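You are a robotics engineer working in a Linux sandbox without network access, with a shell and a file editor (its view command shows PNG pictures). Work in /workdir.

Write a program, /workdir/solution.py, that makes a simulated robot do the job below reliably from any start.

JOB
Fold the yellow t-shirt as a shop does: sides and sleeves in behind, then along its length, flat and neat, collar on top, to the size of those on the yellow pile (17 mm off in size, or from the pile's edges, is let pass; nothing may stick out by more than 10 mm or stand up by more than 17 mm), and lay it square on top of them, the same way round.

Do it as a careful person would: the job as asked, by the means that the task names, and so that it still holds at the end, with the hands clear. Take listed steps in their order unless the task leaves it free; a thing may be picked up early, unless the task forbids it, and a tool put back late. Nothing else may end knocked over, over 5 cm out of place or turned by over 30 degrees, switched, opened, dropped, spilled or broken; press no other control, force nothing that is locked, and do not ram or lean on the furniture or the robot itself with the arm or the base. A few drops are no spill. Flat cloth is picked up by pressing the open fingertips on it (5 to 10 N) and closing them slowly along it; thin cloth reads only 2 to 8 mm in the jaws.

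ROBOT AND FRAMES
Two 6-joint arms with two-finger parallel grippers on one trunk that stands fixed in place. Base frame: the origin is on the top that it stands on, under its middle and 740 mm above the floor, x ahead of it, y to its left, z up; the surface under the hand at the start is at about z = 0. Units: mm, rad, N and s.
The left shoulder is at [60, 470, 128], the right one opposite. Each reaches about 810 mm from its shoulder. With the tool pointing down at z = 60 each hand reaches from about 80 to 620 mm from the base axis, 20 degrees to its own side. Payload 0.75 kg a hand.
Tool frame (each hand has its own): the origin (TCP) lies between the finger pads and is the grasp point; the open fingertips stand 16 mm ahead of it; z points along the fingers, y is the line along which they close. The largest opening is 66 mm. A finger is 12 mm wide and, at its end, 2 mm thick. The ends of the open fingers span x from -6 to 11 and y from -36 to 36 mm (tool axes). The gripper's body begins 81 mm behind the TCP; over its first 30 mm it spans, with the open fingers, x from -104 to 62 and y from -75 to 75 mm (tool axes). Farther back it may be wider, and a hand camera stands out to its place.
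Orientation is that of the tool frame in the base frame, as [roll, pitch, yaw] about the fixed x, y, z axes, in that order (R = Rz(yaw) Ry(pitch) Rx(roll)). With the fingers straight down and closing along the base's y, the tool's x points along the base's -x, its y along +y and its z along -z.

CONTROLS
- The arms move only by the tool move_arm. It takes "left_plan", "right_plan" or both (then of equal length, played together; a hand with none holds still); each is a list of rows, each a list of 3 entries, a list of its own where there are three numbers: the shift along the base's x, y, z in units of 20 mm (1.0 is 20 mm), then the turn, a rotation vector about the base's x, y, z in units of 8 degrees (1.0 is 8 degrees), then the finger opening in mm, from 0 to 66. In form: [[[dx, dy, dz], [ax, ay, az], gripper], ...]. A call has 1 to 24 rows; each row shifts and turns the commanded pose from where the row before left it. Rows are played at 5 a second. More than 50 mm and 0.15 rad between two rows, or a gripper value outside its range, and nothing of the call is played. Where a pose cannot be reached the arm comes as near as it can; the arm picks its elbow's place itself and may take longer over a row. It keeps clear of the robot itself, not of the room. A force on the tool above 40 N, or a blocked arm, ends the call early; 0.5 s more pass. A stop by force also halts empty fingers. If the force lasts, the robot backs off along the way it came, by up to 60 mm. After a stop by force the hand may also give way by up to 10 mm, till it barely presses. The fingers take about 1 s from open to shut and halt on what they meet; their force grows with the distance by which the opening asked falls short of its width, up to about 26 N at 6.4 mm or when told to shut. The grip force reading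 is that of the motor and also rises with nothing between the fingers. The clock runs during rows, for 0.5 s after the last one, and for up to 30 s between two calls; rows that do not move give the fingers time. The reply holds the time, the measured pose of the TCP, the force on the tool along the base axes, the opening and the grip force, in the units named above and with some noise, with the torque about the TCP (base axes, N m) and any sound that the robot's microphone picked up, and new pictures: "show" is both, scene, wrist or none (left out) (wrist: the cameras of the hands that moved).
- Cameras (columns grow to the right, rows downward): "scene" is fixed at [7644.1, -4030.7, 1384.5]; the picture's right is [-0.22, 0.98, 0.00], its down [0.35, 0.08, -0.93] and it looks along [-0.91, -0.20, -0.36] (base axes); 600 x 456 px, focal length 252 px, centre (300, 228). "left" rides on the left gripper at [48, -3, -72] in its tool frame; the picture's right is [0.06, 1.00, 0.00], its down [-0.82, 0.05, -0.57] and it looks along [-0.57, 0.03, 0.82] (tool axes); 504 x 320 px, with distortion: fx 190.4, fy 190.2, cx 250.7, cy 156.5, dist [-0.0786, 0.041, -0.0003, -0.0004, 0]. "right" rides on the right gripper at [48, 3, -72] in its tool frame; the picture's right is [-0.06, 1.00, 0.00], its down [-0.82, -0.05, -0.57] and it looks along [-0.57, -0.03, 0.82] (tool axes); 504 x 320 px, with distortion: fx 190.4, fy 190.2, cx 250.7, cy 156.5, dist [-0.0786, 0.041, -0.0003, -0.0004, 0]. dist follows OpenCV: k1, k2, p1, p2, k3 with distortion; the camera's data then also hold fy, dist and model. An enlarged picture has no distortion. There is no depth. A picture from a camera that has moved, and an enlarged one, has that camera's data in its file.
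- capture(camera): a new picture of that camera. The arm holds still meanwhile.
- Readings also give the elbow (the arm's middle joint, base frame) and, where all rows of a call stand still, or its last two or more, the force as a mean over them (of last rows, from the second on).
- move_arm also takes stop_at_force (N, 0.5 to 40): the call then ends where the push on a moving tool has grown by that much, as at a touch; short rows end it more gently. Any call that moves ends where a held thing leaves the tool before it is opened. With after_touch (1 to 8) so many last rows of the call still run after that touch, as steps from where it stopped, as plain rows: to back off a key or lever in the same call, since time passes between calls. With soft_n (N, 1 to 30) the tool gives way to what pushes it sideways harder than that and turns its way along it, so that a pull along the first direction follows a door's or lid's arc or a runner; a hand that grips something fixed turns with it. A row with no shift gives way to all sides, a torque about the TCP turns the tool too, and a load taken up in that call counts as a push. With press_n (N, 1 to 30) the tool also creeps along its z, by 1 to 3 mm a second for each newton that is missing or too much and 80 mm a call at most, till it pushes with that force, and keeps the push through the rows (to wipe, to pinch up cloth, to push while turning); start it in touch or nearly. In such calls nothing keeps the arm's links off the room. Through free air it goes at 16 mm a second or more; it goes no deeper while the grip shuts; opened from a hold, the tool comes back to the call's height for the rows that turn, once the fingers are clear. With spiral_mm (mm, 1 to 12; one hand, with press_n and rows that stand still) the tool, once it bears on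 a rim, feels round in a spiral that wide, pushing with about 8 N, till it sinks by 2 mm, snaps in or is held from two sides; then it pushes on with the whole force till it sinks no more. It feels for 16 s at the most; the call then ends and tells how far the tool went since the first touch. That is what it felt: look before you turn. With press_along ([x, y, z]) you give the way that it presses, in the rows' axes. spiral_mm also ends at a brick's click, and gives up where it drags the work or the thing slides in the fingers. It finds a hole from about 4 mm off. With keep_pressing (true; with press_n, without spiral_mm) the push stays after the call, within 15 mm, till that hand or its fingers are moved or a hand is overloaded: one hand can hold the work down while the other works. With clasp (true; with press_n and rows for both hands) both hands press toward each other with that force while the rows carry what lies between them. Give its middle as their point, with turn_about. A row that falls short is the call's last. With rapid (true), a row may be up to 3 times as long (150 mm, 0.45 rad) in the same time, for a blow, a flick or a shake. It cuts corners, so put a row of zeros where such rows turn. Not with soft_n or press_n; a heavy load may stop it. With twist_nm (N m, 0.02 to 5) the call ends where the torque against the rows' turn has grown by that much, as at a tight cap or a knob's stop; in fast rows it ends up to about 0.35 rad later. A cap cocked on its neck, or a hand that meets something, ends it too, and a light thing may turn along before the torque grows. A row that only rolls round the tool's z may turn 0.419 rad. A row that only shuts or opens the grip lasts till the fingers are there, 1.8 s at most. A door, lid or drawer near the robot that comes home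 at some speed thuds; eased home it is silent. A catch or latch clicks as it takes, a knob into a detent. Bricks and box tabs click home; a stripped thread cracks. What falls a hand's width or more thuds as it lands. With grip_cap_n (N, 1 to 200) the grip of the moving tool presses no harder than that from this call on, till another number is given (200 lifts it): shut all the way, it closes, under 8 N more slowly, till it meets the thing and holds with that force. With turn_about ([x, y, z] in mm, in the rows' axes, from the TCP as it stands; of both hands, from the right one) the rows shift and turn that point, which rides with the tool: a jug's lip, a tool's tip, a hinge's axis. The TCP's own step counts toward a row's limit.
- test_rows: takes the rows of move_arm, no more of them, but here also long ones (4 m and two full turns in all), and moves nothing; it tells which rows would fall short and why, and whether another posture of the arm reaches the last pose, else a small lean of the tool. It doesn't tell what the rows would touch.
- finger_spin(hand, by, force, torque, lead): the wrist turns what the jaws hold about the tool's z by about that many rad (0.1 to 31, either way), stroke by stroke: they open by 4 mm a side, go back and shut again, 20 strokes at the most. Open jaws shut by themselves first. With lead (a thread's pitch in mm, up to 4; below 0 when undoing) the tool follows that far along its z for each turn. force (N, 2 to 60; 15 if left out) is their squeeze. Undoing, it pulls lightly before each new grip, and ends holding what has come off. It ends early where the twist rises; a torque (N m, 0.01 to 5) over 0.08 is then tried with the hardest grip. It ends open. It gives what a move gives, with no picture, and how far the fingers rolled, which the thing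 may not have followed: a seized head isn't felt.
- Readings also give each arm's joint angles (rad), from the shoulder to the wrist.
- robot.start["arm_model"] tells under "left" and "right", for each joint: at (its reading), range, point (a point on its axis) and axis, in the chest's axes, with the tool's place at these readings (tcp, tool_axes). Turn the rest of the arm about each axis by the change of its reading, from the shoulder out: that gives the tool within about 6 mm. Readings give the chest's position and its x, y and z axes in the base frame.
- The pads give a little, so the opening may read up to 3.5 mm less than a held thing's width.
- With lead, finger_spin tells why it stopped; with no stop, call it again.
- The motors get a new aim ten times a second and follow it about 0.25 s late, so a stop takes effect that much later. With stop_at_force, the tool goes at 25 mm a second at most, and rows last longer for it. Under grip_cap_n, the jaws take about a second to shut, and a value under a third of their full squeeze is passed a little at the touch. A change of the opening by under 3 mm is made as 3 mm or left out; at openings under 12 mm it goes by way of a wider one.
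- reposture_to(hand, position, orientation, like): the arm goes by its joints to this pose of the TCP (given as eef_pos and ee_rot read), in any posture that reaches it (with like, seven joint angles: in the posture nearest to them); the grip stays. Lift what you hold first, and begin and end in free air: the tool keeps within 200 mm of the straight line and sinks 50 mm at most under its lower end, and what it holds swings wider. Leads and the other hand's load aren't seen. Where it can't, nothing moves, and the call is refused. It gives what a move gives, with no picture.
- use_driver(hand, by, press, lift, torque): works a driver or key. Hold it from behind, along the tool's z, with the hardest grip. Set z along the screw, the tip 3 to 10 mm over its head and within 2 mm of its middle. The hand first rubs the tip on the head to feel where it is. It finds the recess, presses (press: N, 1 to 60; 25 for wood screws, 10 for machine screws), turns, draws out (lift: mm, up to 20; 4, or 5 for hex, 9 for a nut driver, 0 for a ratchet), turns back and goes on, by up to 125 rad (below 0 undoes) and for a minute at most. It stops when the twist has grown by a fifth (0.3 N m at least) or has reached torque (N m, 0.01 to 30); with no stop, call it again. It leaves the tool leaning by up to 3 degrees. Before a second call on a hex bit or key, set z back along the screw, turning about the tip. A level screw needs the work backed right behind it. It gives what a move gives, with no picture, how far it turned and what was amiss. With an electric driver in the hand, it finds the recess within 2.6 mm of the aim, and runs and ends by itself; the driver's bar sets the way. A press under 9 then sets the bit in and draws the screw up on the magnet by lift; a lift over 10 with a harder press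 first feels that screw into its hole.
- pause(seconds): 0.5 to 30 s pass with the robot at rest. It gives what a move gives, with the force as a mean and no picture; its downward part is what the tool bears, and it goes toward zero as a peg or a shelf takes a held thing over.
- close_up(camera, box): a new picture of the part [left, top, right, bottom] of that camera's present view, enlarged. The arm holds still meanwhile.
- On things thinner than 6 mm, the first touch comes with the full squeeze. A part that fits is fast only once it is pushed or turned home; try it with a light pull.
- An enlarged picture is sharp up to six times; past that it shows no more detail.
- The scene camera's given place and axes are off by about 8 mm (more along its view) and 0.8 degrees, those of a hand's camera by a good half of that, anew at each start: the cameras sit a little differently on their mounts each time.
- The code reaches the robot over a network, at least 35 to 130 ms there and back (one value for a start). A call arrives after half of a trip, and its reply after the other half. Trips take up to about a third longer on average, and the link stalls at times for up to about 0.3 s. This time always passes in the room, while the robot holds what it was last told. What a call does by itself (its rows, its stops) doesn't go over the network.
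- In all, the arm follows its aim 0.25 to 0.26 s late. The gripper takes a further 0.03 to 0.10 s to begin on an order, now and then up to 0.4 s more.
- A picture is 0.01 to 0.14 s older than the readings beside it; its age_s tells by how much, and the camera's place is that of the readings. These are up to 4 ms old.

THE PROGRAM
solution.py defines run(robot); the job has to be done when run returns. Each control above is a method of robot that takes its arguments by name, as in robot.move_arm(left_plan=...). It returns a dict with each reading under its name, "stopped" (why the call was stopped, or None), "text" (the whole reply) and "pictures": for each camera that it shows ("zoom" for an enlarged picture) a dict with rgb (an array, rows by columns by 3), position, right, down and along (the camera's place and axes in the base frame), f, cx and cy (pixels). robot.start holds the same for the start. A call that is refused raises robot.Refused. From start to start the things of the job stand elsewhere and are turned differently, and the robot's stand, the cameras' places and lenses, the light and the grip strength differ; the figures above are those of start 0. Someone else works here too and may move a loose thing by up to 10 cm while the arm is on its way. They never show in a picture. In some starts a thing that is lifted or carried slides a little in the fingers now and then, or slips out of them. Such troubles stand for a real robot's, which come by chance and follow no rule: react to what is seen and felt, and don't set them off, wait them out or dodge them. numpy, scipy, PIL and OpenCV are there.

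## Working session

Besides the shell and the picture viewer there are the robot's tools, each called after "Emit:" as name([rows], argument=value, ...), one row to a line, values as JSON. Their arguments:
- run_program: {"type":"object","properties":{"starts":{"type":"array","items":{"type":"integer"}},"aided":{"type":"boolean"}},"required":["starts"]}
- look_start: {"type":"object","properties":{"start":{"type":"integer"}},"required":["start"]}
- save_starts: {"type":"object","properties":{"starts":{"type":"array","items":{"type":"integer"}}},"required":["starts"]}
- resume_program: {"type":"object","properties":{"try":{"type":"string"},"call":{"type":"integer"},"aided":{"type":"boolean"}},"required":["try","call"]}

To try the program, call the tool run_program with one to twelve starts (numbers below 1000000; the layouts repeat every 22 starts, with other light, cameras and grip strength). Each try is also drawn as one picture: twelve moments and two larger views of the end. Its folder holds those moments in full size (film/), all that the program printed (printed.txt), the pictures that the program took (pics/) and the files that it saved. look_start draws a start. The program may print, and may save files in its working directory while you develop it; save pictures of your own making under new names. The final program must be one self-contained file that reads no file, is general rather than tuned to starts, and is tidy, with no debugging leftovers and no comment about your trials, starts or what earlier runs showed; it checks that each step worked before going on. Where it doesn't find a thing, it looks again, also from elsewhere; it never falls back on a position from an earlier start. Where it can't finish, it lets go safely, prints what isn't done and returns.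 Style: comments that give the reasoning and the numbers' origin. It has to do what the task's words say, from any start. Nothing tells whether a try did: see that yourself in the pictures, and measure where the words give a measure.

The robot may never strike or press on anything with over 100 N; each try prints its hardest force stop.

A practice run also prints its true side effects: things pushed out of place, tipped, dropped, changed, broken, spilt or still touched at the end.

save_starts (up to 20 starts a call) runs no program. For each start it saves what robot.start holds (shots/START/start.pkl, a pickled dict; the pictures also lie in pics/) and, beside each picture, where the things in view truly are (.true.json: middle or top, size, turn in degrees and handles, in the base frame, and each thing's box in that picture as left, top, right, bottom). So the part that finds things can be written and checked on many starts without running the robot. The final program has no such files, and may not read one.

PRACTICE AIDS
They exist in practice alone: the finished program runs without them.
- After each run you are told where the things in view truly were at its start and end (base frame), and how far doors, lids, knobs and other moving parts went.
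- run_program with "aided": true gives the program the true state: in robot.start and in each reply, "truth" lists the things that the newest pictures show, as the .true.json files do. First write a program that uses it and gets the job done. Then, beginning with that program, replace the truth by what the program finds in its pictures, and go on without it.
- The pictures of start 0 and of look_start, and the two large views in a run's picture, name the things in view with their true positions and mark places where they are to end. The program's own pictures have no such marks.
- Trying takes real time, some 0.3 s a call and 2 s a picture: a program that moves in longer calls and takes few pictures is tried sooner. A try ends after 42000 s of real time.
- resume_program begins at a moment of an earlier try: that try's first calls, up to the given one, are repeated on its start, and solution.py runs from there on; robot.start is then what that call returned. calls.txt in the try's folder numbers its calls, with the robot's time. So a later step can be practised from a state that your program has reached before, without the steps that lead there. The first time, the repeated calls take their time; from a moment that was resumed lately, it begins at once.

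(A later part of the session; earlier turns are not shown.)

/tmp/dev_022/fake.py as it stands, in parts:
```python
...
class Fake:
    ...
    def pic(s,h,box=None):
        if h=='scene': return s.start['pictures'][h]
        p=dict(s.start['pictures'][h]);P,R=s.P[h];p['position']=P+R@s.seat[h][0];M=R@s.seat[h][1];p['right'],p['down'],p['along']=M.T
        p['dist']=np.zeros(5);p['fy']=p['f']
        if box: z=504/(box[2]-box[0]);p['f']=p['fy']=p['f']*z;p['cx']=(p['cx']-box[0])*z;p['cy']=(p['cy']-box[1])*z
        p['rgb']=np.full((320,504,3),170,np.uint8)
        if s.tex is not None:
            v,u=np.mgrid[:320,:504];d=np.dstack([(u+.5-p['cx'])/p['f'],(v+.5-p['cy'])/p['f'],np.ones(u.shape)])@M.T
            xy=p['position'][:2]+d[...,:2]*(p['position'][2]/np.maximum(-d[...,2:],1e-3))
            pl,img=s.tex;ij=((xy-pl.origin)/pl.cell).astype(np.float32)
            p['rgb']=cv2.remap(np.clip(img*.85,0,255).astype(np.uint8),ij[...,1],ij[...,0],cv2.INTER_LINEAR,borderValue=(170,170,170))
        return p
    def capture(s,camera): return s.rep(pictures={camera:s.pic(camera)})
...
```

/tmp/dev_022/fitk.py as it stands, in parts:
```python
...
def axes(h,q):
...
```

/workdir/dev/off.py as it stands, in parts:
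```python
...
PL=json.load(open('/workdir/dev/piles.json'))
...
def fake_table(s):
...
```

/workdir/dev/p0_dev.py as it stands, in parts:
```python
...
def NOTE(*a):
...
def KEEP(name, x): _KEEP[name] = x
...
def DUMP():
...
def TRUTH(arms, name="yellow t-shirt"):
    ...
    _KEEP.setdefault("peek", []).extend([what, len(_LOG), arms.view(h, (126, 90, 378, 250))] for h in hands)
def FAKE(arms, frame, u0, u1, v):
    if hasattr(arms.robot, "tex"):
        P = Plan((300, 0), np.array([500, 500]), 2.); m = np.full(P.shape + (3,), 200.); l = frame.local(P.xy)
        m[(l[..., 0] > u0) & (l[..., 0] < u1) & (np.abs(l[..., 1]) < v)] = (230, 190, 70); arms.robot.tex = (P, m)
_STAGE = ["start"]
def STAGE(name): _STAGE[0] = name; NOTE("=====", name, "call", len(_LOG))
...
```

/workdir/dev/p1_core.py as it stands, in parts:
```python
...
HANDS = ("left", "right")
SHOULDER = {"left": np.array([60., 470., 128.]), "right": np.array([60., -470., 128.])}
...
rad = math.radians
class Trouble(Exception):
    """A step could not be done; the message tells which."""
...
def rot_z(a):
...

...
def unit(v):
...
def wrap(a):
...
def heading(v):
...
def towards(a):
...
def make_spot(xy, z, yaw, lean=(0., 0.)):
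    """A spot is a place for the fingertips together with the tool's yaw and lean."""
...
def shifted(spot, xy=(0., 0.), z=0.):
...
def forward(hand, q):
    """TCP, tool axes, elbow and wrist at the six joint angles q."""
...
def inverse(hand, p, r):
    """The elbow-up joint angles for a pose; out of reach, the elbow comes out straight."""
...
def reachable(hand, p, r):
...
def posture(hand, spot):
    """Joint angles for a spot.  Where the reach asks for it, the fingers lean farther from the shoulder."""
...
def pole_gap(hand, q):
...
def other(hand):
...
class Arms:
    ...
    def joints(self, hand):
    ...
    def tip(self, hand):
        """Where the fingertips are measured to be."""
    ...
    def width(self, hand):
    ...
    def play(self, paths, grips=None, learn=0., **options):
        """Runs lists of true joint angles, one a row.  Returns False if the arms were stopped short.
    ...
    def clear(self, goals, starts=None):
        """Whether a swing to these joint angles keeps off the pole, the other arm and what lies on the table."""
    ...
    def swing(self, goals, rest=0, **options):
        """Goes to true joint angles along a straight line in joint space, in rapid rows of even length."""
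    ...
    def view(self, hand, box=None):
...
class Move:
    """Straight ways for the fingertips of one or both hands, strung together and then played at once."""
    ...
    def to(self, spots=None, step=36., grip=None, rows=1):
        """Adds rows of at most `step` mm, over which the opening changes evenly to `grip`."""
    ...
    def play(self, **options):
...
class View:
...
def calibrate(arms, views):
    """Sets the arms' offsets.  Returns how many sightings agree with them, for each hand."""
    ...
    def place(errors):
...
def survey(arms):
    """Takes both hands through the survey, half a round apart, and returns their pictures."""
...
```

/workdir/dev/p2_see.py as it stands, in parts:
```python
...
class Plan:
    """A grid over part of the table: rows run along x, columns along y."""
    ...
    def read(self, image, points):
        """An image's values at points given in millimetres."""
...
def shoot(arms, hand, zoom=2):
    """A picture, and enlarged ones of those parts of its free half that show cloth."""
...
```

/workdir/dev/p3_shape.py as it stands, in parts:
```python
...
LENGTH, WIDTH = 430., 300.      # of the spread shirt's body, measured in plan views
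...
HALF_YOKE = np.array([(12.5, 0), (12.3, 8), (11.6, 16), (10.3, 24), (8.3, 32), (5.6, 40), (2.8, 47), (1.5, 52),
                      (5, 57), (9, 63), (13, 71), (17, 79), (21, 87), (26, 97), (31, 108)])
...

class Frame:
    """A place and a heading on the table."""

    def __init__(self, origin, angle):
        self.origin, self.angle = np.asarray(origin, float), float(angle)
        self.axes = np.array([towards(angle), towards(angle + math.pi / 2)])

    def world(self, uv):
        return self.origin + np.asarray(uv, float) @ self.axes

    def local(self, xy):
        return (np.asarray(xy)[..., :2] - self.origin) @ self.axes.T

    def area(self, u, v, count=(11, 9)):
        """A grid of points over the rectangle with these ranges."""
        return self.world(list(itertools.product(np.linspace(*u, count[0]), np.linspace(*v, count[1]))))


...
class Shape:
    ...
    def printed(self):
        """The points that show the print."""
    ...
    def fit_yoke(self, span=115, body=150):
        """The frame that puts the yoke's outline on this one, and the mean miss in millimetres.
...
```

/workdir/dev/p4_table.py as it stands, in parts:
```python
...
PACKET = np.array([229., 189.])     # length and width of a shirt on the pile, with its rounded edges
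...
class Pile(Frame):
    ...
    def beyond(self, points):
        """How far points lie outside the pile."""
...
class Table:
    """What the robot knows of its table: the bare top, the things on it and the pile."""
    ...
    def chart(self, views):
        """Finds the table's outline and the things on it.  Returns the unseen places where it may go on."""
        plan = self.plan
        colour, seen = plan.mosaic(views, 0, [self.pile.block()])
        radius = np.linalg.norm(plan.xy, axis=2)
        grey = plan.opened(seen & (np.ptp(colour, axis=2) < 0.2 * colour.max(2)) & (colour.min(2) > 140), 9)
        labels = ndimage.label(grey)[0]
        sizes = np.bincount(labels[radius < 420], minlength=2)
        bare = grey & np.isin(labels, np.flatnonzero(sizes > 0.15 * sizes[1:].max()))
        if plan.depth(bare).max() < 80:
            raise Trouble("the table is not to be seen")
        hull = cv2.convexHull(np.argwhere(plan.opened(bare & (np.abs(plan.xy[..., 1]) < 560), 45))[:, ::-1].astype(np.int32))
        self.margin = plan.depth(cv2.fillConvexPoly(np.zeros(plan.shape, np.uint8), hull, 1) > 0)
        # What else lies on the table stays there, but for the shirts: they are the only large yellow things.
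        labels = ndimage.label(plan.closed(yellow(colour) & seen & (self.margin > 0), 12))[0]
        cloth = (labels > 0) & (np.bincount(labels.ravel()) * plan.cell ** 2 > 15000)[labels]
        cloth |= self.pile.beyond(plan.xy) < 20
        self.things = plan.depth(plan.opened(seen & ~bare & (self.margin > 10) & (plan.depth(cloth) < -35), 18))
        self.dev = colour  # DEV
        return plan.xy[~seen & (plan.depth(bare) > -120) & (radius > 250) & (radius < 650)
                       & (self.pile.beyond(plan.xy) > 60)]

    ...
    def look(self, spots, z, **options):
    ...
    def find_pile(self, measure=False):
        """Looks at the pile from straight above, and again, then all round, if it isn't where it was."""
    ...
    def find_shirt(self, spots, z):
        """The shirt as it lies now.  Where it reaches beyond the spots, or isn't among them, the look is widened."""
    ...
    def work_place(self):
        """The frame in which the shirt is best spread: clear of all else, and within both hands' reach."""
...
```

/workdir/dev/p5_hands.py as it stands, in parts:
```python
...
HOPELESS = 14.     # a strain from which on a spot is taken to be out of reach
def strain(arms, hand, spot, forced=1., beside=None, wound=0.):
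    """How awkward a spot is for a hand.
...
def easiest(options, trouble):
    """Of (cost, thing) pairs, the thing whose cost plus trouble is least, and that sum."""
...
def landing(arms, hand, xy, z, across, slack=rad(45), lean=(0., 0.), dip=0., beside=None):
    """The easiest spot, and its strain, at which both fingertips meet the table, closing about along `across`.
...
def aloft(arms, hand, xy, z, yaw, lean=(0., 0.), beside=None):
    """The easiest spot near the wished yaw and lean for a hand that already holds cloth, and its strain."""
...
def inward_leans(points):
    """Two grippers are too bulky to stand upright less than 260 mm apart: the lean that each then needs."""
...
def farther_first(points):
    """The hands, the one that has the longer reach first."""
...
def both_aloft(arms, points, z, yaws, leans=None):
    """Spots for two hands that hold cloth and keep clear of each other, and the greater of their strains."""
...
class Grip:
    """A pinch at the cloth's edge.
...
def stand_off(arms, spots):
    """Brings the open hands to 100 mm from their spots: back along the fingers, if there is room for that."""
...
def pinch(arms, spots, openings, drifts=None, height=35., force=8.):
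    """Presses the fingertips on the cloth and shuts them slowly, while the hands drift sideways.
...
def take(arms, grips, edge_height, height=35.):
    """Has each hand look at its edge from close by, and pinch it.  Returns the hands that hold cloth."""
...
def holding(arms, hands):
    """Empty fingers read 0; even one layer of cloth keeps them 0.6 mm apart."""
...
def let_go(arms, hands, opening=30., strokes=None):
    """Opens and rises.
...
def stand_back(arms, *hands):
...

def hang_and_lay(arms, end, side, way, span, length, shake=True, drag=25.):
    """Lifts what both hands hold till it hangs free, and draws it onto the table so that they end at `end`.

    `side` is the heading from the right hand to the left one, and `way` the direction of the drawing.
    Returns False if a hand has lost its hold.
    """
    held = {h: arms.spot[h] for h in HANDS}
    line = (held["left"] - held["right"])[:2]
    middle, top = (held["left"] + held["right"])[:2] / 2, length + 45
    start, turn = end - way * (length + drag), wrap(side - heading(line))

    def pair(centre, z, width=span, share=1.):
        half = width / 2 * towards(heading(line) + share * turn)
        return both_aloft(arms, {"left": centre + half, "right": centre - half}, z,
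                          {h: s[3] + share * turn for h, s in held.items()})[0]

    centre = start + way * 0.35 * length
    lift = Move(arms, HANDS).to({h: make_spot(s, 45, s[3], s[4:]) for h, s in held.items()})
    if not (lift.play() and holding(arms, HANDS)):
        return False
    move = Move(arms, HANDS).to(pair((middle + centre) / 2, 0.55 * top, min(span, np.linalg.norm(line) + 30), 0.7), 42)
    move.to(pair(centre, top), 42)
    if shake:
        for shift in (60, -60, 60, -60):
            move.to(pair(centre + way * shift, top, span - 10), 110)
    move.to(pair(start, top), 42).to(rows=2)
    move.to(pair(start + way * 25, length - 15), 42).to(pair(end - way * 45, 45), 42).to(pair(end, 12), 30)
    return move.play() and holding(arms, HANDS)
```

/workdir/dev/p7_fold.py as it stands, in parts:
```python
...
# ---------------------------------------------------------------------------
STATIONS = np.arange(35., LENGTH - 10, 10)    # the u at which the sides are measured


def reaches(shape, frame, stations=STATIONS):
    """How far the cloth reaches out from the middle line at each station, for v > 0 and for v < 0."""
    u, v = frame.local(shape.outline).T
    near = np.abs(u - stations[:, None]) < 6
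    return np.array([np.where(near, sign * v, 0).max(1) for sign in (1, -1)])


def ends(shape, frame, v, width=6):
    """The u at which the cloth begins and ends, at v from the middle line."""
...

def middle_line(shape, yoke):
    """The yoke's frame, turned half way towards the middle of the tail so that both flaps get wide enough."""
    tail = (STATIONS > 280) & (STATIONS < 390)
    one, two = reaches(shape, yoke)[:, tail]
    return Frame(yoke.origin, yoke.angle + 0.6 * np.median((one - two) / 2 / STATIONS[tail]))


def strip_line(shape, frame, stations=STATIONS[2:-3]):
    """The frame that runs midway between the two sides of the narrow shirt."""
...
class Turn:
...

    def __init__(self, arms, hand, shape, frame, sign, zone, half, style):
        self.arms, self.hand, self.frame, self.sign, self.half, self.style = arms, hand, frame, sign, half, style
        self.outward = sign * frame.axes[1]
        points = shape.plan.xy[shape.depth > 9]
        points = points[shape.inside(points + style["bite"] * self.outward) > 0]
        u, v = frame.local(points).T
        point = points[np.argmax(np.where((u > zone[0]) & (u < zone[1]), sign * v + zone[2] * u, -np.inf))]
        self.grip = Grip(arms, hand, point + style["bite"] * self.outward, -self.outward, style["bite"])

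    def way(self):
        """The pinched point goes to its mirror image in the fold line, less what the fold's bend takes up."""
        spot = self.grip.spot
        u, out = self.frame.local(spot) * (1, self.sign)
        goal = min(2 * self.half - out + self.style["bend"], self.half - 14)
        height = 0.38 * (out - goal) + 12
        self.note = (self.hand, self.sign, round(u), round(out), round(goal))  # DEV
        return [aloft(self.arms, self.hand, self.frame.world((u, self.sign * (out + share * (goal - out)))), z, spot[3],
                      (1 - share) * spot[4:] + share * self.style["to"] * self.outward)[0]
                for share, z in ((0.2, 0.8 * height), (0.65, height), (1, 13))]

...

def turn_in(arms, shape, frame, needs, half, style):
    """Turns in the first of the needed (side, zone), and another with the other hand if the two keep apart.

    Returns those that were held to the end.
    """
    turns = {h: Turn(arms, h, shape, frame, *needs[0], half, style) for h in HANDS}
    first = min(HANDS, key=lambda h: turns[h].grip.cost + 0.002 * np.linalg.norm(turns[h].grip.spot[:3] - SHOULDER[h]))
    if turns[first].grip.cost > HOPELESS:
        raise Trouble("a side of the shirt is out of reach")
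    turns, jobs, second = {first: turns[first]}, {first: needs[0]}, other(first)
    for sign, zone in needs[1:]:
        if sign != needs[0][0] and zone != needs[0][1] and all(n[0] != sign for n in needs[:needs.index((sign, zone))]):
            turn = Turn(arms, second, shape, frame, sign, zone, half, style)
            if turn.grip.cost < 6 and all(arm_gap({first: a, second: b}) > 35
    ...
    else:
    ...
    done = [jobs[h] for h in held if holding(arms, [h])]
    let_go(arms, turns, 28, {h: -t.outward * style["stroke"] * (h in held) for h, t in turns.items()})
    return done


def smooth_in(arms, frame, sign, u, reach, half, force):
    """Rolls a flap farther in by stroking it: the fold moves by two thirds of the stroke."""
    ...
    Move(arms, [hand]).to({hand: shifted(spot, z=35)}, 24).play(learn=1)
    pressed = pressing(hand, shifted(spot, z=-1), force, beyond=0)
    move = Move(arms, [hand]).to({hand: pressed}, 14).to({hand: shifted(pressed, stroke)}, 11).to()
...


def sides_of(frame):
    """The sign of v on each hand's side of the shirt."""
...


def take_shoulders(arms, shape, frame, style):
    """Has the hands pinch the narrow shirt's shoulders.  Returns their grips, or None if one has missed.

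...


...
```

```bash
cd /workdir/dev; python3 - <<'E'
s=open('p5_hands.py').read()
s=s[:s.index('def hang_and_lay')].rstrip()+'\n'
open('p5_hands.py','w').write(s)
s=open('p7_fold.py').read()
a=s.index('STATIONS ='); b=s.index('def middle_line'); c=s.index('def sides_of'); d=s.index('def take_shoulders')
moved=s[a:b]+s[c:d]
s=s[:a]+s[b:c]+s[d:]
open('p7_fold.py','w').write(s)
t=open('p3_shape.py').read()
st=moved[:moved.index('def reaches')].strip()
t=t.replace('\n\n\nclass Frame:','\n'+st+'\n\n\nclass Frame:')
t+='\n\n'+moved[moved.index('def reaches'):].rstrip()+'\n'
open('p3_shape.py','w').write(t)
E
cat > p6_spread.py <<'E'


# ---------------------------------------------------------------------------
# Spreading the shirt: it is hung from two points and drawn onto the table,
# by turns towards the robot and away from it, till it lies flat.
# ---------------------------------------------------------------------------
FLAT_AREA = 140000.     # of the shirt without a wrinkle, in square millimetres


def far_ends(shirt, frame):
    """The two points of a heap that lie farthest apart, but away from the print, which marks the shirt's middle."""
    rim = shirt.plan.xy[np.abs(shirt.depth - 21) < shirt.plan.cell / 2][::2]
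    ink = shirt.printed()
    shy = np.maximum(0, 85 - np.linalg.norm(rim - np.median(ink, axis=0), axis=1)) if len(ink) > 60 else np.zeros(len(rim))
    worth = np.linalg.norm(rim[:, None] - rim, axis=2) - shy[:, None] - shy
    pair = rim[list(np.unravel_index(worth.argmax(), worth.shape))]
    # The hand on the pile's side reaches round the pole, so it gets the point that lies farther out.
    outer = np.argmax(frame.local(pair) @ (1, -0.8))
    return {hand: pair[outer if sign < 0 else 1 - outer] for hand, sign in sides_of(frame).items()}


def corners(shirt, frame, end):
    """For each hand, a point just inside the shirt's corner on its side, at the far (1) or the near (-1) end."""
    points = shirt.plan.xy[shirt.depth > 17]
    return {hand: points[np.argmax(frame.local(points) @ (end, 0.8 * sign))] for hand, sign in sides_of(frame).items()}


def flaw(shirt, yoke, miss):
    """How badly the shirt is spread; about 1 where a sleeve or a corner begins to be tucked under."""
    room = reaches(shirt, yoke)
    sleeves, hem = room[:, STATIONS < 150].max(1), room[:, -5:-2].mean(1)
    NOTE("flaw", (FLAT_AREA - shirt.area) / 7000, miss / 1.5, sleeves, hem, len(shirt.printed()))  # DEV
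    return max((FLAT_AREA - shirt.area) / 7000, miss / 1.5, (215 - sleeves.min()) / 30, (WIDTH - hem.sum()) / 15,
               np.ptp(hem) / 55, len(shirt.printed()) / 200)


def two_landings(arms, points, z, across, slack):
    """Spots at which both hands can pinch at once, and the strain of each."""
    spots, costs, beside, leans = {}, {}, None, inward_leans(points)
    for hand in farther_first(points):
        spots[hand], costs[hand] = landing(arms, hand, points[hand], z, across, slack, leans[hand], beside=beside)
        beside = posture(hand, spots[hand]) if costs[hand] < HOPELESS else None
    NOTE("two", spots, costs)  # DEV
    return spots, costs


def fetch(arms, point, goal):
    """Has the hand that reaches a point of the cloth draw it a hand's length towards a goal."""
    way = unit(goal - point) * min(130, np.linalg.norm(goal - point))
    options = {h: landing(arms, h, point, 2, heading(way), rad(90)) for h in HANDS}
    hand = min(HANDS, key=lambda h: options[h][1])
    spot, cost = options[hand]
    if cost > HOPELESS:
        return False
    STAGE("fetch")  # DEV
    stand_back(arms, other(hand))
    stand_off(arms, {hand: spot})
    pinch(arms, {hand: spot}, 30, height=56, force=6)
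    move = Move(arms, [hand]).to({hand: shifted(spot, z=25)})
    move.to({hand: aloft(arms, hand, point + way, 14, spot[3])[0]}).play()
    let_go(arms, [hand], 36)
    return True


class Line:
    """Both hands, with the cloth held between them."""

    def __init__(self, arms):
        self.arms, self.held = arms, dict(arms.spot)
        line = (self.held["left"] - self.held["right"])[:2]
        self.middle, self.span, self.side = self.held["right"][:2] + line / 2, np.linalg.norm(line), heading(line)

    def spots(self, centre, z, span, turn):
        """The spots that have the line's middle there and the line turned by that much, and their strain."""
        half = span / 2 * towards(self.side + turn)
        return both_aloft(self.arms, {"left": centre + half, "right": centre - half}, z,
                          {h: self.held[h][3] + turn for h in HANDS})

    def stretch(self):
        """Parts the hands step by step till the cloth holds them back.  Returns the span at which it is just taut."""
        arms = self.arms
        across = unit((arms.spot["left"] - arms.spot["right"])[:2])

        def spans():
            return np.array([(arms.spot["left"] - arms.spot["right"])[:2], (arms.tip("left") - arms.tip("right"))[:2]]) @ across

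        # The two arms give 2 mm for each newton and the grip slips at about 10 N, hence the short steps.
        slack = []
        while spans()[0] < 440:
            Move(arms, HANDS).to({h: shifted(arms.spot[h], sign * 6.5 * across) for h, sign in zip(HANDS, (1, -1))}).play()
            slack.append(spans() @ (1, -1))
            if slack[-1] > min(slack) + 6 or not holding(arms, HANDS):
                break
        NOTE("stretch", np.array(slack), spans())  # DEV
        return spans()[1] - 4


def hang_and_lay(table, frame, end, length, span=None):
    """Lifts what both hands hold till it hangs free, and draws it onto the frame's far (1) or near (-1) end.

    If the span that makes it taut is not known, that is felt for, and the cloth is shaken out.
    """
    arms, line, way = table.arms, Line(table.arms), end * frame.axes[0]
    turn = wrap(heading(sides_of(frame)["left"] * frame.axes[1]) - line.side)
    top, rest = length + 45, frame.world((LENGTH - 27 if end > 0 else 10, 0))
    centre = rest - way * (0.65 * length + 25)
    lift = Move(arms, HANDS).to({h: make_spot(s, 45, s[3], s[4:]) for h, s in line.held.items()})
    if not (lift.play() and holding(arms, HANDS)):
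        return
    move = Move(arms, HANDS).to(line.spots((line.middle + centre) / 2, 0.55 * top, span or line.span + 25, 0.7 * turn)[0], 42)
    move.to(line.spots(centre, top, span or line.span + 45, turn)[0], 42)
    if span is None:
        move.play(learn=1)
        span, move = line.stretch(), Move(arms, HANDS)
        for shift in (60, -60, 60, -60):
            move.to(line.spots(centre + way * shift, top, span - 10, turn)[0], 110)

    def trouble(place):
        spots, cost = line.spots(place, 12, span, turn)
        return cost + sum(max(0., 45 - table.pile.beyond(spot)) for spot in spots.values())

    rest = easiest([(np.hypot(*shift) / 15, rest + np.array(shift) @ frame.axes)
                    for shift in itertools.product(-end * np.arange(0, 91, 30), (-50, -25, 0, 25, 50))], trouble)[0]
    NOTE("rest", frame.local(rest), span)  # DEV
    for back, z, step in ((length + 25, top, 42), (length + 25, top, 42), (length, length - 15, 42), (45, 45, 42), (0, 12, 30)):
        move.to(line.spots(rest - way * back, z, span, turn)[0], step, rows=2)
    move.play()


def spread(table):
    """Gets the shirt to lie flat and face down, with its collar towards the robot.  Returns it and its yoke's frame."""
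    arms, frame = table.arms, table.work_place()
    shirt, end = table.find_shirt(table.heap, 10), 1
    for attempt in range(12):
        heap = shirt.area < 0.42 * FLAT_AREA
        end = -1 if heap else end
        points = far_ends(shirt, frame) if heap else corners(shirt, frame, end)
        across = heading(points["left"] - points["right"]) if heap else frame.angle
        spots, costs = two_landings(arms, points, 3 if heap else 1, across, rad(90 if heap else 45))
        hard = max(HANDS, key=costs.get)
        if costs[hard] > HOPELESS:
            goal = frame.world((LENGTH / 3, 70 * sides_of(frame)[hard]))
            if not (fetch(arms, points[hard], goal) or fetch(arms, shirt.centre, goal)):
                raise Trouble("the shirt is out of reach")
            shirt = table.find_shirt(Frame((shirt.centre * 2 + goal) / 3, 0).area((-170, 170), (-170, 170)), 8)
            continue
        STAGE(f"hang heap={heap} end={end}")  # DEV
        stand_off(arms, spots)
        pinch(arms, spots, 30 if heap else 28, height=56 if heap else 35, force=6.5)
        hem = end > 0 and abs(np.linalg.norm(points["left"] - points["right"]) - (WIDTH - 30)) < 35
        hang_and_lay(table, frame, end, 340 if heap else 400, np.linalg.norm(points["left"] - points["right"]) + 5 if hem else None)
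        let_go(arms, HANDS, 38, dict.fromkeys(HANDS, 8 * end * frame.axes[0]))
        FAKE(table, frame, "flat")  # DEV
        if heap:
            table.find_pile()     # it may have been moved meanwhile
            frame = table.work_place()
        shirt = table.find_shirt(np.vstack([frame.area((-10, 440), (-160, 160)), frame.area((40, 180), (-225, 225))[::3]]), 5)
        yoke, miss = shirt.fit_yoke()
        if flaw(shirt, yoke, miss) < 0.9 + 0.1 * attempt and abs(wrap(yoke.angle - frame.angle)) < rad(20) and end > 0:
            return shirt, yoke
        # Hung by the hem again, a shirt that is nearly flat mostly comes right; otherwise the other end gets its turn.
        end = 1 if end < 0 or (miss < 3.2 and attempt % 3 == 1) else -1
    raise Trouble("the shirt would not spread out flat")
E
python3 - <<'E'
s=open('/workdir/dev/p4_table.py').read()
s=s.replace('''        cloth |= self.pile.beyond(plan.xy) < 20
''','''        loose = plan.xy[cloth & (self.pile.beyond(plan.xy) > 20)]
        self.heap = Frame(np.median(loose, axis=0), 0).area((-115, 115), (-115, 115)) if len(loose) else self.near
        cloth |= self.pile.beyond(plan.xy) < 20
''')
open('/workdir/dev/p4_table.py','w').write(s)

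s=open('/workdir/dev/p7_fold.py').read()
s=s.replace("def __init__(self, arms, hand, shape, frame, sign, zone, half, style):","def __init__(self, arms, hand, shape, frame, sign, zone):")
s=s.replace("self.sign, self.half, self.style = arms, hand, frame, sign, half, style","self.sign, self.half = arms, hand, frame, sign, zone[3]")
s=s.replace('style["bite"] * self.outward','BITE * self.outward').replace('-self.outward, style["bite"])','-self.outward, BITE)').replace('self.style["bend"]','4').replace('self.style["to"]','rad(12)')
s=s.replace("def turn_in(arms, shape, frame, needs, half, style):","def turn_in(arms, shape, frame, needs):").replace("*needs[0], half, style)","*needs[0])").replace("sign, zone, half, style)\n","sign, zone)\n").replace('-t.outward * style["stroke"]','-t.outward * 14')
s=s.replace("def middle_line","BITE = 19.      # of the cloth's edge, that the fingers take to turn a side in\n\n\ndef middle_line",1)
s=s.replace("def smooth_in(arms, frame, sign, u, reach, half, force):","def smooth_in(arms, frame, sign, u, reach, half):").replace("shifted(spot, z=-1), force, beyond=0)","shifted(spot, z=-3), 0, beyond=0)")
a=s.index("def take_shoulders")
s=s[:a]+'''def fold_sides(table, shirt, yoke):
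    """Turns both sides and sleeves in over the back.  Returns the narrow shirt and its frame."""
    arms, frame = table.arms, middle_line(shirt, yoke)
    zones, tidy, waist = VARIANT_ZONES()  # DEV
    needs = [(sign, zone) for zone in zones for sign in (-1, 1)]
    for _ in range(12):
        STAGE("side")  # DEV
        done = turn_in(arms, shirt, frame, needs)
        needs = [need for need in needs if need not in done]
        if not needs: FAKE(table, frame, "strip")  # DEV
        shirt = table.find_shirt(np.vstack([frame.area((-10, 440), (-125, 125))]
                                           + [frame.area((40, 180), (-225, 225))[::3]] * bool(needs)), 7)
        room = reaches(shirt, frame)
        NOTE("room", frame.origin, round(math.degrees(frame.angle), 1), *room[:, ::3].round().astype(int))  # DEV
        needs = needs or [(sign, zone) for sign, side in zip((1, -1), room) for zone in tidy
                          if side[(STATIONS > zone[0]) & (STATIONS < zone[1])].max() > 124]
        if not needs:
            break
    else:
        raise Trouble("the sides would not stay turned in")
    for _ in range(4):
        wanted = 90 - waist * np.clip(1.5 - np.abs(STATIONS - 240) / 80, 0, 1)
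        spare = reaches(shirt, frame) - wanted
        side = spare.max(1).argmax()
        if spare.max() < 8:
            break
        STAGE("smooth")  # DEV
        u = np.clip(STATIONS[spare[side] > spare.max() - 3].mean(), 55, 395)
        near = np.abs(STATIONS - u) < 25
        smooth_in(arms, frame, 1 - 2 * side, u, (wanted + spare[side])[near].mean(), wanted[near].mean() - 2)
        shirt = table.find_shirt(frame.area((-10, 440), (-110, 110)), 7)
        NOTE("room", *reaches(shirt, frame)[:, ::3].round().astype(int))  # DEV
    return shirt, strip_line(shirt, frame)


def take_shoulders(arms, shape, frame):
    """Has the hands pinch the narrow shirt's shoulders.  Returns their grips, or None if one has missed.

    Only upright fingers pinch surely, and the grippers are too bulky to stand upright side by side,
    so the first one leans out of the way before the second one comes.
    """
    room = reaches(shape, frame, np.array([45.]))[:, 0]
    places = {h: sign * np.clip(room[int(sign < 0)] - 13, 62, 78) for h, sign in sides_of(frame).items()}
    edges = {h: frame.world((ends(shape, frame, v)[0], v)) for h, v in places.items()}
    grips, beside = {}, None
    for hand in farther_first(edges)[::-1]:
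        grip = grips[hand] = Grip(arms, hand, edges[hand], frame.axes[0], 23, beside=beside)
        NOTE("shoulder", hand, frame.local(grip.spot), grip.spot[3:], grip.cost)  # DEV
        if beside is None:
            stand_back(arms, other(hand))
        if not take(arms, {hand: grip}, 6):
            let_go(arms, grips, 30)
            return None
        if beside is None:
            spot = aloft(arms, hand, grip.spot, 14, grip.spot[3], rad(38) * unit(edges[other(hand)] - edges[hand]))[0]
            Move(arms, [hand]).to({hand: spot}).play()
            beside = posture(hand, spot)
    return grips


def fold_length(table, shirt, frame):
    """Folds the narrow shirt's top half over onto its tail, which turns the chest up.  Returns the packet and its frame."""
    arms = table.arms
    for _ in range(4):
        STAGE("length")  # DEV
        line = frame.local(shirt.outline)[:, 0].min() + PACKET[0] + 13    # the bend takes up the 13 mm
        grips = take_shoulders(arms, shirt, frame)
        if grips:
            break
        shirt = table.find_shirt(frame.area((-10, 440), (-110, 110)), 7)
    else:
        raise Trouble("the shoulders could not be pinched")
    held = {h: frame.local(g.spot) for h, g in grips.items()}

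    def way(share, z):
        points = {h: frame.world((u + share * 2 * (line - u), v)) for h, (u, v) in held.items()}
        spots, cost = both_aloft(arms, points, z, {h: g.spot[3] for h, g in grips.items()},
                                 {h: lean - share * rad(12) * grips[h].inward for h, lean in inward_leans(points).items()})
        NOTE("   way", z, round(cost, 1))  # DEV
        return spots

    move = Move(arms, HANDS)
    for share, z in ((0.02, 35), (0.28, 115), (0.55, 135), (0.9, 55)):
        move.to(way(share, z), step=40)
    move.play(learn=1)
    Move(arms, HANDS).to(way(1, 24), step=30).play()
    let_go(arms, HANDS, 33, {h: 20 * g.inward for h, g in grips.items()})
    FAKE(table, frame, "packet")  # DEV
    packet = table.find_shirt(frame.area((line - 10, 2 * line + 10), (-110, 110)), 14)
    return packet, strip_line(packet, frame, line + np.arange(25., 180, 10))
'''
open('/workdir/dev/p7_fold.py','w').write(s)
E
cat > p8_stack.py <<'E'


# ---------------------------------------------------------------------------
# Laying the folded shirt on the pile.
# ---------------------------------------------------------------------------
def side_grips(arms, packet, frame, u):
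    """Grips for both hands across the packet's two sides, level with each other.

    The outer finger dips well below the inner one, so that it gets under all the layers.
    """
    room = reaches(packet, frame, np.array([u]))[:, 0]
    return {h: Grip(arms, h, frame.world((u, sign * room[int(sign < 0)])), -sign * frame.axes[1], 24, slack=rad(20), dip=rad(15))
            for h, sign in sides_of(frame).items()}


def stack(table, packet, frame):
    """Takes the packet by its sides near the collar, lets it hang, and draws it onto the pile, fold first."""
    arms, pile = table.arms, table.pile
    fold, collar = np.percentile(frame.local(packet.points)[:, 0], [0.1, 99.9])
    NOTE("packet", frame.origin, frame.angle, fold, collar, collar - fold, reaches(packet, frame, np.arange(fold + 10, collar - 20, 20)).sum(0).round())  # DEV
    STAGE("stack")  # DEV
    grips = side_grips(arms, packet, frame, collar - 78)
    NOTE("carry", {h: (frame.local(g.spot), g.spot[3:], g.cost) for h, g in grips.items()})  # DEV
    take(arms, grips, 12, 50)
    held = {h: frame.local(g.spot) - ((fold + collar) / 2, 0) for h, g in grips.items()}
    hang = np.mean([u for u, _ in held.values()]) + (collar - fold) / 2 + 8
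    lying = Frame(frame.world(((fold + collar) / 2, 0)), frame.angle)
    turn, high = wrap(pile.angle - frame.angle), pile.top + hang + 25

    def spots(place, ahead, z, pitch=1., inward=1.):
        """The hands' spots for the packet's lying at a place, shifted ahead and raised, and their strain."""
        angle = wrap(place.angle - frame.angle)
        leans = {h: rot_z(angle)[:2, :2] @ (g.spot[4:] + rad(15) * (inward * g.inward + pitch * frame.axes[0]))
                 for h, g in grips.items()}
        return both_aloft(arms, {h: place.world(p + (ahead, 0)) for h, p in held.items()}, z,
                          {h: g.spot[3] + angle for h, g in grips.items()}, leans)

    def go(steps, size, **options):
        move = Move(arms, HANDS)
        for step in steps:
            NOTE("   way", np.array(step[1:]), round(spots(*step)[1], 1), {h: (s[3:], forward(h, posture(h, s))[1][:, 2]) for h, s in spots(*step)[0].items()})  # DEV
            move.to(spots(*step)[0], size)
        return move.play(**options)

    start, over = lying.world((-0.85 * hang, 0)), pile.world((-0.3 * hang, 0))
    go([(lying, -5, 45, .3, .3), (lying, -0.3 * hang, 0.78 * hang, .9, .9), (lying, -0.85 * hang, high),
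        (Frame((start + over) / 2, frame.angle + turn / 2), 0, high), (pile, -0.3 * hang, high), (pile, -hang, high)], 40, learn=0.7)
    KEEP("hang", [arms.view("right"), arms.view("left")]); t = TRUTH(arms); NOTE("hang", t and (t["own_corners"], t["neck"], t["centre"]), [arms.width(h) for h in HANDS])  # DEV
    go([(pile, 8 - hang, pile.top + hang - 10), (pile, -0.6 * hang, pile.top + 0.66 * hang), (pile, -20, pile.top + 50)], 30, learn=1)
    go([(pile, 6, pile.top + 36), (pile, 4, pile.top + 23, .6), (pile, 3, pile.top + 11, .3)], 30)
    let_go(arms, HANDS, 36, {h: 14 * sign * pile.axes[1] for h, sign in sides_of(pile).items()})
    stand_back(arms, *HANDS)
E
cat > x.py <<'E'
def VARIANT_ZONES():
    hem, sleeve = (365, 450, .4, 87), (25, 190, -.2, 88)
    tidy = [hem, sleeve, (190, 365, 0, 84)]
    return [([hem, sleeve], tidy, 5), ([hem, (205, 250, 0, 81), sleeve], tidy, 5),
            ([(365, 450, .4, 83), (140, 200, .6, 80)], tidy, 5), ([sleeve, (235, 275, 0, 81), hem], tidy, 5)][_V[0]]
_V = [1]
def final(table, name):
    A, pile = table.arms, table.pile
    hand = min(HANDS, key=lambda h: np.linalg.norm(pile.origin - SHOULDER[h][:2]))
    stand_back(A, other(hand))
    views = table.look(pile.spots(10), 80, hands=[hand], rounds=1, enough=1)
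    p, r = forward(hand, A.joints(hand))[:2]
    for s in (70, -70):
        q = inverse(hand, p + s * r[:, 1], r)
        if reachable(hand, p + s * r[:, 1], r) and pole_gap(hand, q) > 25 and A.clear({hand: q}):
            A.swing({hand: q}, rest=1); views += shoot(A, hand)
    KEEP(name, views); t = TRUTH(A); KEEP(name + "_T", t); KEEP("pile_T", TRUTH(A, "folded yellow t-shirt"))
    if t: NOTE(name, "top", t["top_z"], "local", pile.local(np.array(t["corners"])).round().tolist(), "own", pile.local(np.array(t["own_corners"])).round().tolist(), "neck", pile.local(np.array(t["neck"])))
def run(robot):
    arms = Arms(robot); _V[0] = int(round(robot.start["left_eef_pos"][0] / 3)) % 4; NOTE("variant", _V[0])
    try:
        views = survey(arms)
        NOTE(calibrate(arms, views))
        table = Table(arms, views); NOTE("true pile", TRUTH(arms, "folded yellow t-shirt"))
        shirt, yoke = spread(table)
        shirt, frame = fold_sides(table, shirt, yoke)
        packet, frame = fold_length(table, shirt, frame)
        table.find_pile(); NOTE("true pile", TRUTH(arms, "folded yellow t-shirt"))
        stack(table, packet, frame)
        final(table, "final")
    except Trouble as trouble:
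        NOTE("TROUBLE", trouble); print("Not done:", trouble)
    finally:
        DUMP()
E
python3 - <<'E'
s=open('/workdir/dev/p0_dev.py').read()
a=s.index('def FAKE'); b=s.index('_STAGE = ')
s=s[:a]+'''def FAKE(table, frame, what):
    if hasattr(table.arms.robot, "tex"): table.arms.robot.show(frame, what)
'''+s[b:]
open('/workdir/dev/p0_dev.py','w').write(s)
E
cat > fk.py <<'E'
from fake import *
s=int(sys.argv[2]); T=fake_table(s%22); P=Plan((0,0),850,2.)
base=np.where((T.plan.read(T.margin,P.xy)>-5)[...,None],200,np.array([120,100,90])).astype(np.uint8)
def poly(m,pts,c): cv2.fillPoly(m,[((np.array(pts)-P.origin)/P.cell)[:,::-1].round().astype(np.int32)],c)
def rect(F,u0,u1,v): return F.world([(u0,-v),(u1,-v),(u1,v),(u0,v)])
Y=(230,190,70)
top=np.zeros(P.shape+(3,),np.uint8); poly(top,rect(T.pile,-110,104,90),Y); poly(top,rect(T.pile,-15,15,65),(110,90,120)); poly(top,rect(T.pile,-65,-42,65),(110,90,120))
def show(R,F,what):
    m=base.copy(); h=np.vstack([HALF_YOKE,[(48,150),(95,222),(170,185),(165,153),(430,153)]])
    if what=='heap':
        a=np.linspace(0,6.28,30); poly(m,F.world(np.c_[120*np.cos(a),85*np.sin(a)]),Y)
    else: poly(m,{'flat':F.world(np.vstack([h,h[::-1]*[1,-1]])),'strip':rect(F,0,430,91),'packet':rect(F,250,478,93)}[what],Y)
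    R.tex=(P,m); R.top=top
Fake.show=show
H={0:-12,1:-46,2:1,3:-26,4:9,5:-19,6:-38,7:-53,8:-50,9:8,10:-19,11:-8,12:-57,13:0,14:6,15:-34,16:-26,17:148,18:-10,19:-47,20:-38,21:-52}
os.makedirs('/tmp/dry',exist_ok=True);os.chdir('/tmp/dry')
exec(compile(open('/workdir/dev/'+sys.argv[1]).read(),'x','exec'),off.__dict__)
R=Fake(s); R.show(Frame(PL[str(s%22)][3:],rad(H[s%22]-22)),'heap'); t=time.time(); off.run(R); print(s,'sim time',round(R.t),'cpu',round(time.time()-t)); os.system(f'cp log.txt log{s}.txt')
E
python3 - <<'E'
s=open('/workdir/dev/fake.py').read()
s=s.replace("borderValue=(170,170,170))\n","""borderValue=(90,80,70))
            xy=p['position'][:2]+d[...,:2]*((p['position'][2]-58)/np.maximum(-d[...,2:],1e-3));ij=((xy-pl.origin)/pl.cell).astype(np.float32)
            t=cv2.remap((s.top*.85).astype(np.uint8),ij[...,1],ij[...,0],cv2.INTER_NEAREST);p['rgb']=np.where(t.any(2,keepdims=True),t,p['rgb'])
""")
open('/workdir/dev/fake.py','w').write(s)
E
python3 fk.py x.py 13; grep -v '^#' /tmp/dry/log.txt | cut -c1-170 | grep -v "edge\|slid\|pinched\|^room\|^seen" | head -70
```

```text
13 sim time 279 cpu 22
variant 0
{'left': 0, 'right': 0}
pile [ 232.13 -266.53] -28.1 [225.44 181.69] score 1.3 miss 2.3 62.099999999999994
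tops [0, 0, 0, 0, 0, 0]
pile [ 230.81 -264.78] -28.0 [225.72 182.93] score 1.41 miss 1.5 62.099999999999994
true pile {'name': 'folded yellow t-shirt', 'centre': [229.0, -265.0, 52.0], 'size': [189.0, 229.0, 21.0], 'yaw': -118.0, 'tilt': 0, 'foot_top_z': [42.0, 62.0], 'box': [3
work place (np.float64(0.5), array([130., 170.]), -20)
two {'right': array([286. ,  55. ,   3. ,   1.2,   0. ,   0. ]), 'left': array([103.  , 125.5 ,   3.  ,   4.34,  -0.13,  -0.33])} {'right': np.float64(0.24501757051344084
===== hang heap=True end=-1 call 67
stretch [ 8.58 -1.6  -3.48  7.5 ] [295.63 288.13]
rest [10.  0.] 284.1314485327556
pile [ 230.58 -264.73] -28.0 [227.11 183.58] score 1.41 miss 1.5 62.099999999999994
work place (np.float64(0.5), array([130., 170.]), -20)
flaw 0.7187857142857143 0.41593674 [206.27 221.42] [155.82 152.11] 0
two {'left': array([561.3 , 155.97,   1.  ,  -1.66,  -0.02,  -0.17]), 'right': array([471.3 , -99.03,   1.  ,   1.22,   0.  ,   0.  ])} {'left': np.float64(0.977307895053
===== hang heap=False end=1 call 109
rest [403.   0.] 275.4163456597992
flaw 0.5763928571428572 0.28989106 [218.61 219.8 ] [156.59 152.52] 0
===== side call 144
  turn [('right', -1, 421, 137, 41)]
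===== side call 177
TIGHT arms 272 pole 81 intrusion 25 joints 0.29
  turn [('left', 1, 418, 137, 41), ('right', -1, 95, 202, -22)]
===== side call 229
  turn [('left', 1, 104, 204, -24)]
===== smooth call 252
  smooth right -1 250.0 93 14
===== smooth call 273
  smooth right -1 250.0 94 15
===== smooth call 294
  smooth right -1 250.0 94 15
===== smooth call 315
  smooth right -1 250.0 94 15
===== length call 336
shoulder left [26.21 81.94] [-1.92  0.16  0.13] 0.34417138792352475
shoulder right [ 25.31 -72.88] [1.22 0.16 0.13] 0.15979224349412155
   way 35 0.0
   way 115 0.0
   way 135 0.0
   way 55 0.0
   way 24 0.0
pile [ 230.24 -264.81] -28.0 [227.62 183.83] score 1.33 miss 2.3 62.099999999999994
true pile {'name': 'folded yellow t-shirt', 'centre': [229.0, -265.0, 52.0], 'size': [189.0, 229.0, 21.0], 'yaw': -118.0, 'tilt': 0, 'foot_top_z': [42.0, 62.0], 'box': [3
packet [129.91 169.7 ] -0.35345907822510514 247.24379322597892 474.0818646223527 226.8380713963738 [190. 190. 192. 191. 191. 192. 192. 191. 191. 192.]
===== stack call 369
carry {'left': (array([396.08,  71.38]), array([-0.35, -0.09, -0.25]), np.float64(0.04696021995396615)), 'right': (array([396.08, -71.66]), array([-0.24,  0.06,  0.25]), 
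   way [-5.  45.   0.3  0.3] 0.0 {'right': (array([-0.24,  0.16,  0.3 ]), array([ 0.16,  0.3 , -0.94])), 'left': (array([-0.35, -0.04, -0.35]), array([-0.04, -0.34, -0.94
   way [-46.21 120.15   0.9    0.9 ] 0.0 {'right': (array([-0.24,  0.36,  0.39]), array([ 0.35,  0.38, -0.86])), 'left': (array([-0.35,  0.05, -0.55]), array([ 0.05, -0.5
   way [-130.94  241.14] 0.0 {'right': (array([-0.24,  0.4 ,  0.41]), array([ 0.38,  0.39, -0.84])), 'left': (array([-0.35,  0.06, -0.58]), array([ 0.06, -0.55, -0.83]))}
   way [  0.   241.14] 0.0 {'left': (array([-0.42,  0.02, -0.58]), array([ 0.02, -0.55, -0.83])), 'right': (array([-0.3 ,  0.42,  0.38]), array([ 0.4 ,  0.36, -0.84]))}
   way [-46.21 241.14] 0.0 {'left': (array([-0.49, -0.01, -0.59]), array([ 0.07, -0.78, -0.62])), 'right': (array([-0.37,  0.45,  0.35]), array([ 0.43,  0.33, -0.84]))}
   way [-154.04  241.14] 0.0 {'left': (array([-0.49, -0.01, -0.59]), array([-0.01, -0.55, -0.83])), 'right': (array([-0.37,  0.45,  0.35]), array([ 0.43,  0.33, -0.84]))}
hang ([[177.0, 113.0, 1.0], [174.0, 88.0, 1.0], [235.0, 52.0, 1.0], [114.0, 73.0, 7.0]], [251.0, 112.0, 10.0], [195.0, 89.0, 24.0]) [4, 4]
   way [-146.04  206.14] 0.0 {'left': (array([-0.49, -0.01, -0.59]), array([-0.01, -0.55, -0.83])), 'right': (array([-0.37,  0.45,  0.35]), array([ 0.43,  0.33, -0.84]))}
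   way [-92.43 163.77] 0.0 {'left': (array([-0.49, -0.01, -0.59]), array([-0.01, -0.55, -0.83])), 'right': (array([-0.37,  0.45,  0.35]), array([ 0.43,  0.33, -0.84]))}
   way [-20.  112.1] 0.0 {'left': (array([-0.49, -0.01, -0.59]), array([ 0.03, -0.68, -0.73])), 'right': (array([-0.37,  0.45,  0.35]), array([ 0.43,  0.33, -0.84]))}
   way [ 6.  98.1] 0.0 {'left': (array([-0.49, -0.01, -0.59]), array([ 0.06, -0.74, -0.67])), 'right': (array([-0.37,  0.45,  0.35]), array([ 0.43,  0.33, -0.84]))}
   way [ 4.  85.1  0.6] 0.0 {'left': (array([-0.49, -0.11, -0.54]), array([-0.  , -0.75, -0.66])), 'right': (array([-0.37,  0.36,  0.4 ]), array([ 0.34,  0.38, -0.86]))}
   way [ 3.  73.1  0.3] 0.0 {'left': (array([-0.49, -0.18, -0.5 ]), array([-0.05, -0.76, -0.65])), 'right': (array([-0.37,  0.29,  0.44]), array([ 0.27,  0.42, -0.87]))}
final top 68.0 local [[-286.0, 379.0], [-326.0, 284.0], [-131.0, 211.0], [-83.0, 324.0]] own [[-224.0, 309.0], [-215.0, 285.0], [-145.0, 282.0], [-261.0, 244.0]] neck [-1
```

```bash
cd /workdir/dev; sed -i "s#os.makedirs('/tmp/dry',exist_ok=True);os.chdir('/tmp/dry')#os.makedirs(f'/tmp/dry/{s}',exist_ok=True);os.chdir(f'/tmp/dry/{s}')#; s#; os.system(f'cp log.txt log{s}.txt')##" fk.py
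cat > dryall.sh <<'E'
#!/bin/bash
cd /workdir/dev; export OMP_NUM_THREADS=1 OPENBLAS_NUM_THREADS=1
echo "$@" | tr ' ' '\n' | xargs -P2 -I{} sh -c 'python3 fk.py x.py {} > /tmp/dry/out{}.txt 2>&1'
for s in "$@"; do echo "--- $(tail -1 /tmp/dry/out$s.txt | cut -c1-150)  FAKE: $(grep FAKE /tmp/dry/out$s.txt | awk '{print $2,$3,$NF}' | sed 's/\[array.*,//' | sort | uniq -c | tr -s ' ' | tr '\n' ';' | cut -c1-200)"
awk '/^=====/{st=$2" "$NF} /^TIGHT|TROUBLE|NO CLEAR/{print "   ",st,substr($0,1,80)} /===== fetch/{print "    fetch"}' /tmp/dry/$s/log.txt | awk '!(/TIGHT/ && $5>8 && $7>4 && $9<30 && $11>-0.05)' | head -6; done
E
chmod +x dryall.sh; ./dryall.sh $(seq 0 21)
```

```text
--- 0 sim time 261 cpu 21  FAKE: 
--- 1 sim time 290 cpu 25  FAKE:  1 unreachable left 87; 1 unreachable left 88; 1 unreachable left 89; 1 unreachable left 90; 1 unreachable left 91; 1 unreachable left 92; 1 unreachable left 93;
    hang 70 TIGHT arms 249 pole 339 intrusion 0 joints -0.05
    hang 70 TIGHT arms 259 pole 340 intrusion 0 joints -0.07
    hang 70 TIGHT arms 268 pole 340 intrusion 0 joints -0.08
    hang 70 TIGHT arms 278 pole 341 intrusion 0 joints -0.10
    hang 70 TIGHT arms 287 pole 341 intrusion 0 joints -0.11
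    hang 70 TIGHT arms 297 pole 341 intrusion 0 joints -0.13
--- 2 sim time 349 cpu 36  FAKE: 
    length 481 TIGHT arms 67 pole 355 intrusion 45 joints 0.16
--- 3 sim time 335 cpu 35  FAKE:  1 unreachable left 85;
    hang 71 TIGHT arms 224 pole 333 intrusion 0 joints -0.05
    hang 71 TIGHT arms 234 pole 333 intrusion 0 joints -0.06
    hang 71 TIGHT arms 243 pole 333 intrusion 0 joints -0.08
--- 4 sim time 354 cpu 29  FAKE: 
--- 5 sim time 350 cpu 30  FAKE:  1 unreachable left 81; 1 unreachable left 82; 1 unreachable left 83; 1 unreachable left 84; 1 unreachable left 85; 1 unreachable left 86; 1 unreachable left 87; 1 unreachable left 88; 1 unreachable l
    hang 65 TIGHT arms 246 pole 329 intrusion 0 joints -0.05
    hang 65 TIGHT arms 256 pole 329 intrusion 0 joints -0.06
    hang 65 TIGHT arms 265 pole 330 intrusion 0 joints -0.08
    hang 65 TIGHT arms 274 pole 330 intrusion 0 joints -0.09
    hang 65 TIGHT arms 284 pole 330 intrusion 0 joints -0.11
    hang 65 TIGHT arms 293 pole 330 intrusion 0 joints -0.13
--- 6 sim time 304 cpu 29  FAKE:  1 unreachable left 85; 1 unreachable left 86; 1 unreachable left 87; 1 unreachable left 88; 1 unreachable left 89; 1 unreachable left 90; 1 unreachable left 91; 1 unreachable left 92; 1 unreachable l
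    hang 70 TIGHT arms 273 pole 335 intrusion 0 joints -0.05
    hang 70 TIGHT arms 286 pole 335 intrusion 0 joints -0.07
    hang 70 TIGHT arms 298 pole 334 intrusion 0 joints -0.08
    hang 70 TIGHT arms 311 pole 334 intrusion 0 joints -0.10
    hang 70 TIGHT arms 323 pole 334 intrusion 0 joints -0.11
    hang 70 TIGHT arms 335 pole 334 intrusion 0 joints -0.12
--- 7 sim time 357 cpu 36  FAKE:  1 unreachable left 95;
    hang 71 TIGHT arms 255 pole 23 intrusion 0 joints -0.09
--- 8 sim time 312 cpu 30  FAKE: 
--- 9 sim time 241 cpu 24  FAKE: 
--- 10 sim time 248 cpu 24  FAKE:  1 unreachable left 92; 1 unreachable left 93; 1 unreachable left 94; 1 unreachable left 95;
    hang 71 TIGHT arms 291 pole 325 intrusion 0 joints -0.06
    hang 71 TIGHT arms 301 pole 325 intrusion 0 joints -0.08
    hang 71 TIGHT arms 311 pole 326 intrusion 0 joints -0.09
    hang 71 TIGHT arms 321 pole 326 intrusion 0 joints -0.11
    hang 71 TIGHT arms 335 pole 326 intrusion 0 joints -0.13
--- 11 sim time 234 cpu 21  FAKE: 
--- 12 sim time 228 cpu 21  FAKE: 
--- 13 sim time 279 cpu 24  FAKE: 
--- 14 sim time 252 cpu 24  FAKE:  1 unreachable left 87; 1 unreachable left 88; 1 unreachable left 89;
    hang 73 TIGHT arms 222 pole 326 intrusion 0 joints -0.06
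    hang 73 TIGHT arms 232 pole 326 intrusion 0 joints -0.07
    hang 73 TIGHT arms 241 pole 325 intrusion 0 joints -0.09
    hang 73 TIGHT arms 137 pole 25 intrusion 0 joints -0.06
--- 15 sim time 356 cpu 29  FAKE:  17 pole left 478; 6 pole left 479;
    hang 71 TIGHT arms 147 pole -2 intrusion 0 joints 0.27
    length 428 TIGHT arms 37 pole 2 intrusion 0 joints 0.31
    length 428 TIGHT arms 73 pole 354 intrusion 30 joints 0.15
    stack 466 TIGHT arms 89 pole -41 intrusion 0 joints 0.01
--- 16 sim time 333 cpu 33  FAKE:  2 unreachable left 79;
    hang 71 TIGHT arms 39 pole 74 intrusion 0 joints -0.18
    stack 503 TIGHT arms 66 pole 246 intrusion 42 joints 0.14
--- 17 sim time 249 cpu 24  FAKE:  4 pole left 76; 2 pole left 77; 4 pole left 83; 4 pole right 137; 6 pole right 138; 1 pole right 267; 1 pole right 294; 5 pole right 296; 7 pole right 329;
    hang 75 TIGHT arms 83 pole -14 intrusion 0 joints 0.15
    hang 129 TIGHT arms 84 pole -61 intrusion 0 joints 0.02
    side 258 TIGHT arms 248 pole 1 intrusion 0 joints 0.24
    length 283 TIGHT arms 137 pole -2 intrusion 0 joints 0.48
    length 283 TIGHT arms 129 pole -7 intrusion 0 joints 0.44
    stack 321 TIGHT arms 74 pole -53 intrusion 0 joints 0.15
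--- 18 sim time 317 cpu 28  FAKE:  1 unreachable left 92; 1 unreachable left 93; 1 unreachable left 94; 1 unreachable left 95; 1 unreachable left 96; 9 unreachable left 97; 5 unreachable left 98;
    hang 72 TIGHT arms 272 pole 337 intrusion 0 joints -0.05
    hang 72 TIGHT arms 281 pole 337 intrusion 0 joints -0.06
    hang 72 TIGHT arms 291 pole 338 intrusion 0 joints -0.08
    hang 72 TIGHT arms 301 pole 338 intrusion 0 joints -0.09
    hang 72 TIGHT arms 311 pole 339 intrusion 0 joints -0.11
    hang 72 TIGHT arms 321 pole 340 intrusion 0 joints -0.12
--- 19 sim time 244 cpu 22  FAKE:  1 unreachable left 88; 1 unreachable left 89; 1 unreachable left 90; 3 unreachable left 91;
    hang 67 TIGHT arms 274 pole 340 intrusion 0 joints -0.05
    hang 67 TIGHT arms 286 pole 340 intrusion 0 joints -0.07
    hang 67 TIGHT arms 299 pole 339 intrusion 0 joints -0.08
    hang 67 TIGHT arms 313 pole 339 intrusion 0 joints -0.10
    hang 67 TIGHT arms 326 pole 339 intrusion 0 joints -0.11
    hang 67 TIGHT arms 226 pole 31 intrusion 0 joints -0.09
--- 20 sim time 255 cpu 23  FAKE:  3 unreachable left 77;
    hang 69 TIGHT arms 34 pole 96 intrusion 0 joints -0.16
    side 258 TIGHT arms 23 pole 97 intrusion 9 joints -0.06
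--- 21 sim time 247 cpu 20  FAKE:  3 pole left 309; 6 pole left 312;
    length 268 TIGHT arms 48 pole 360 intrusion 39 joints 0.18
    stack 300 TIGHT arms 53 pole -42 intrusion 0 joints 0.00
    stack 300 TIGHT arms 100 pole -49 intrusion 1 joints 0.05
    stack 300 TIGHT arms 94 pole 2 intrusion 0 joints 0.14
```

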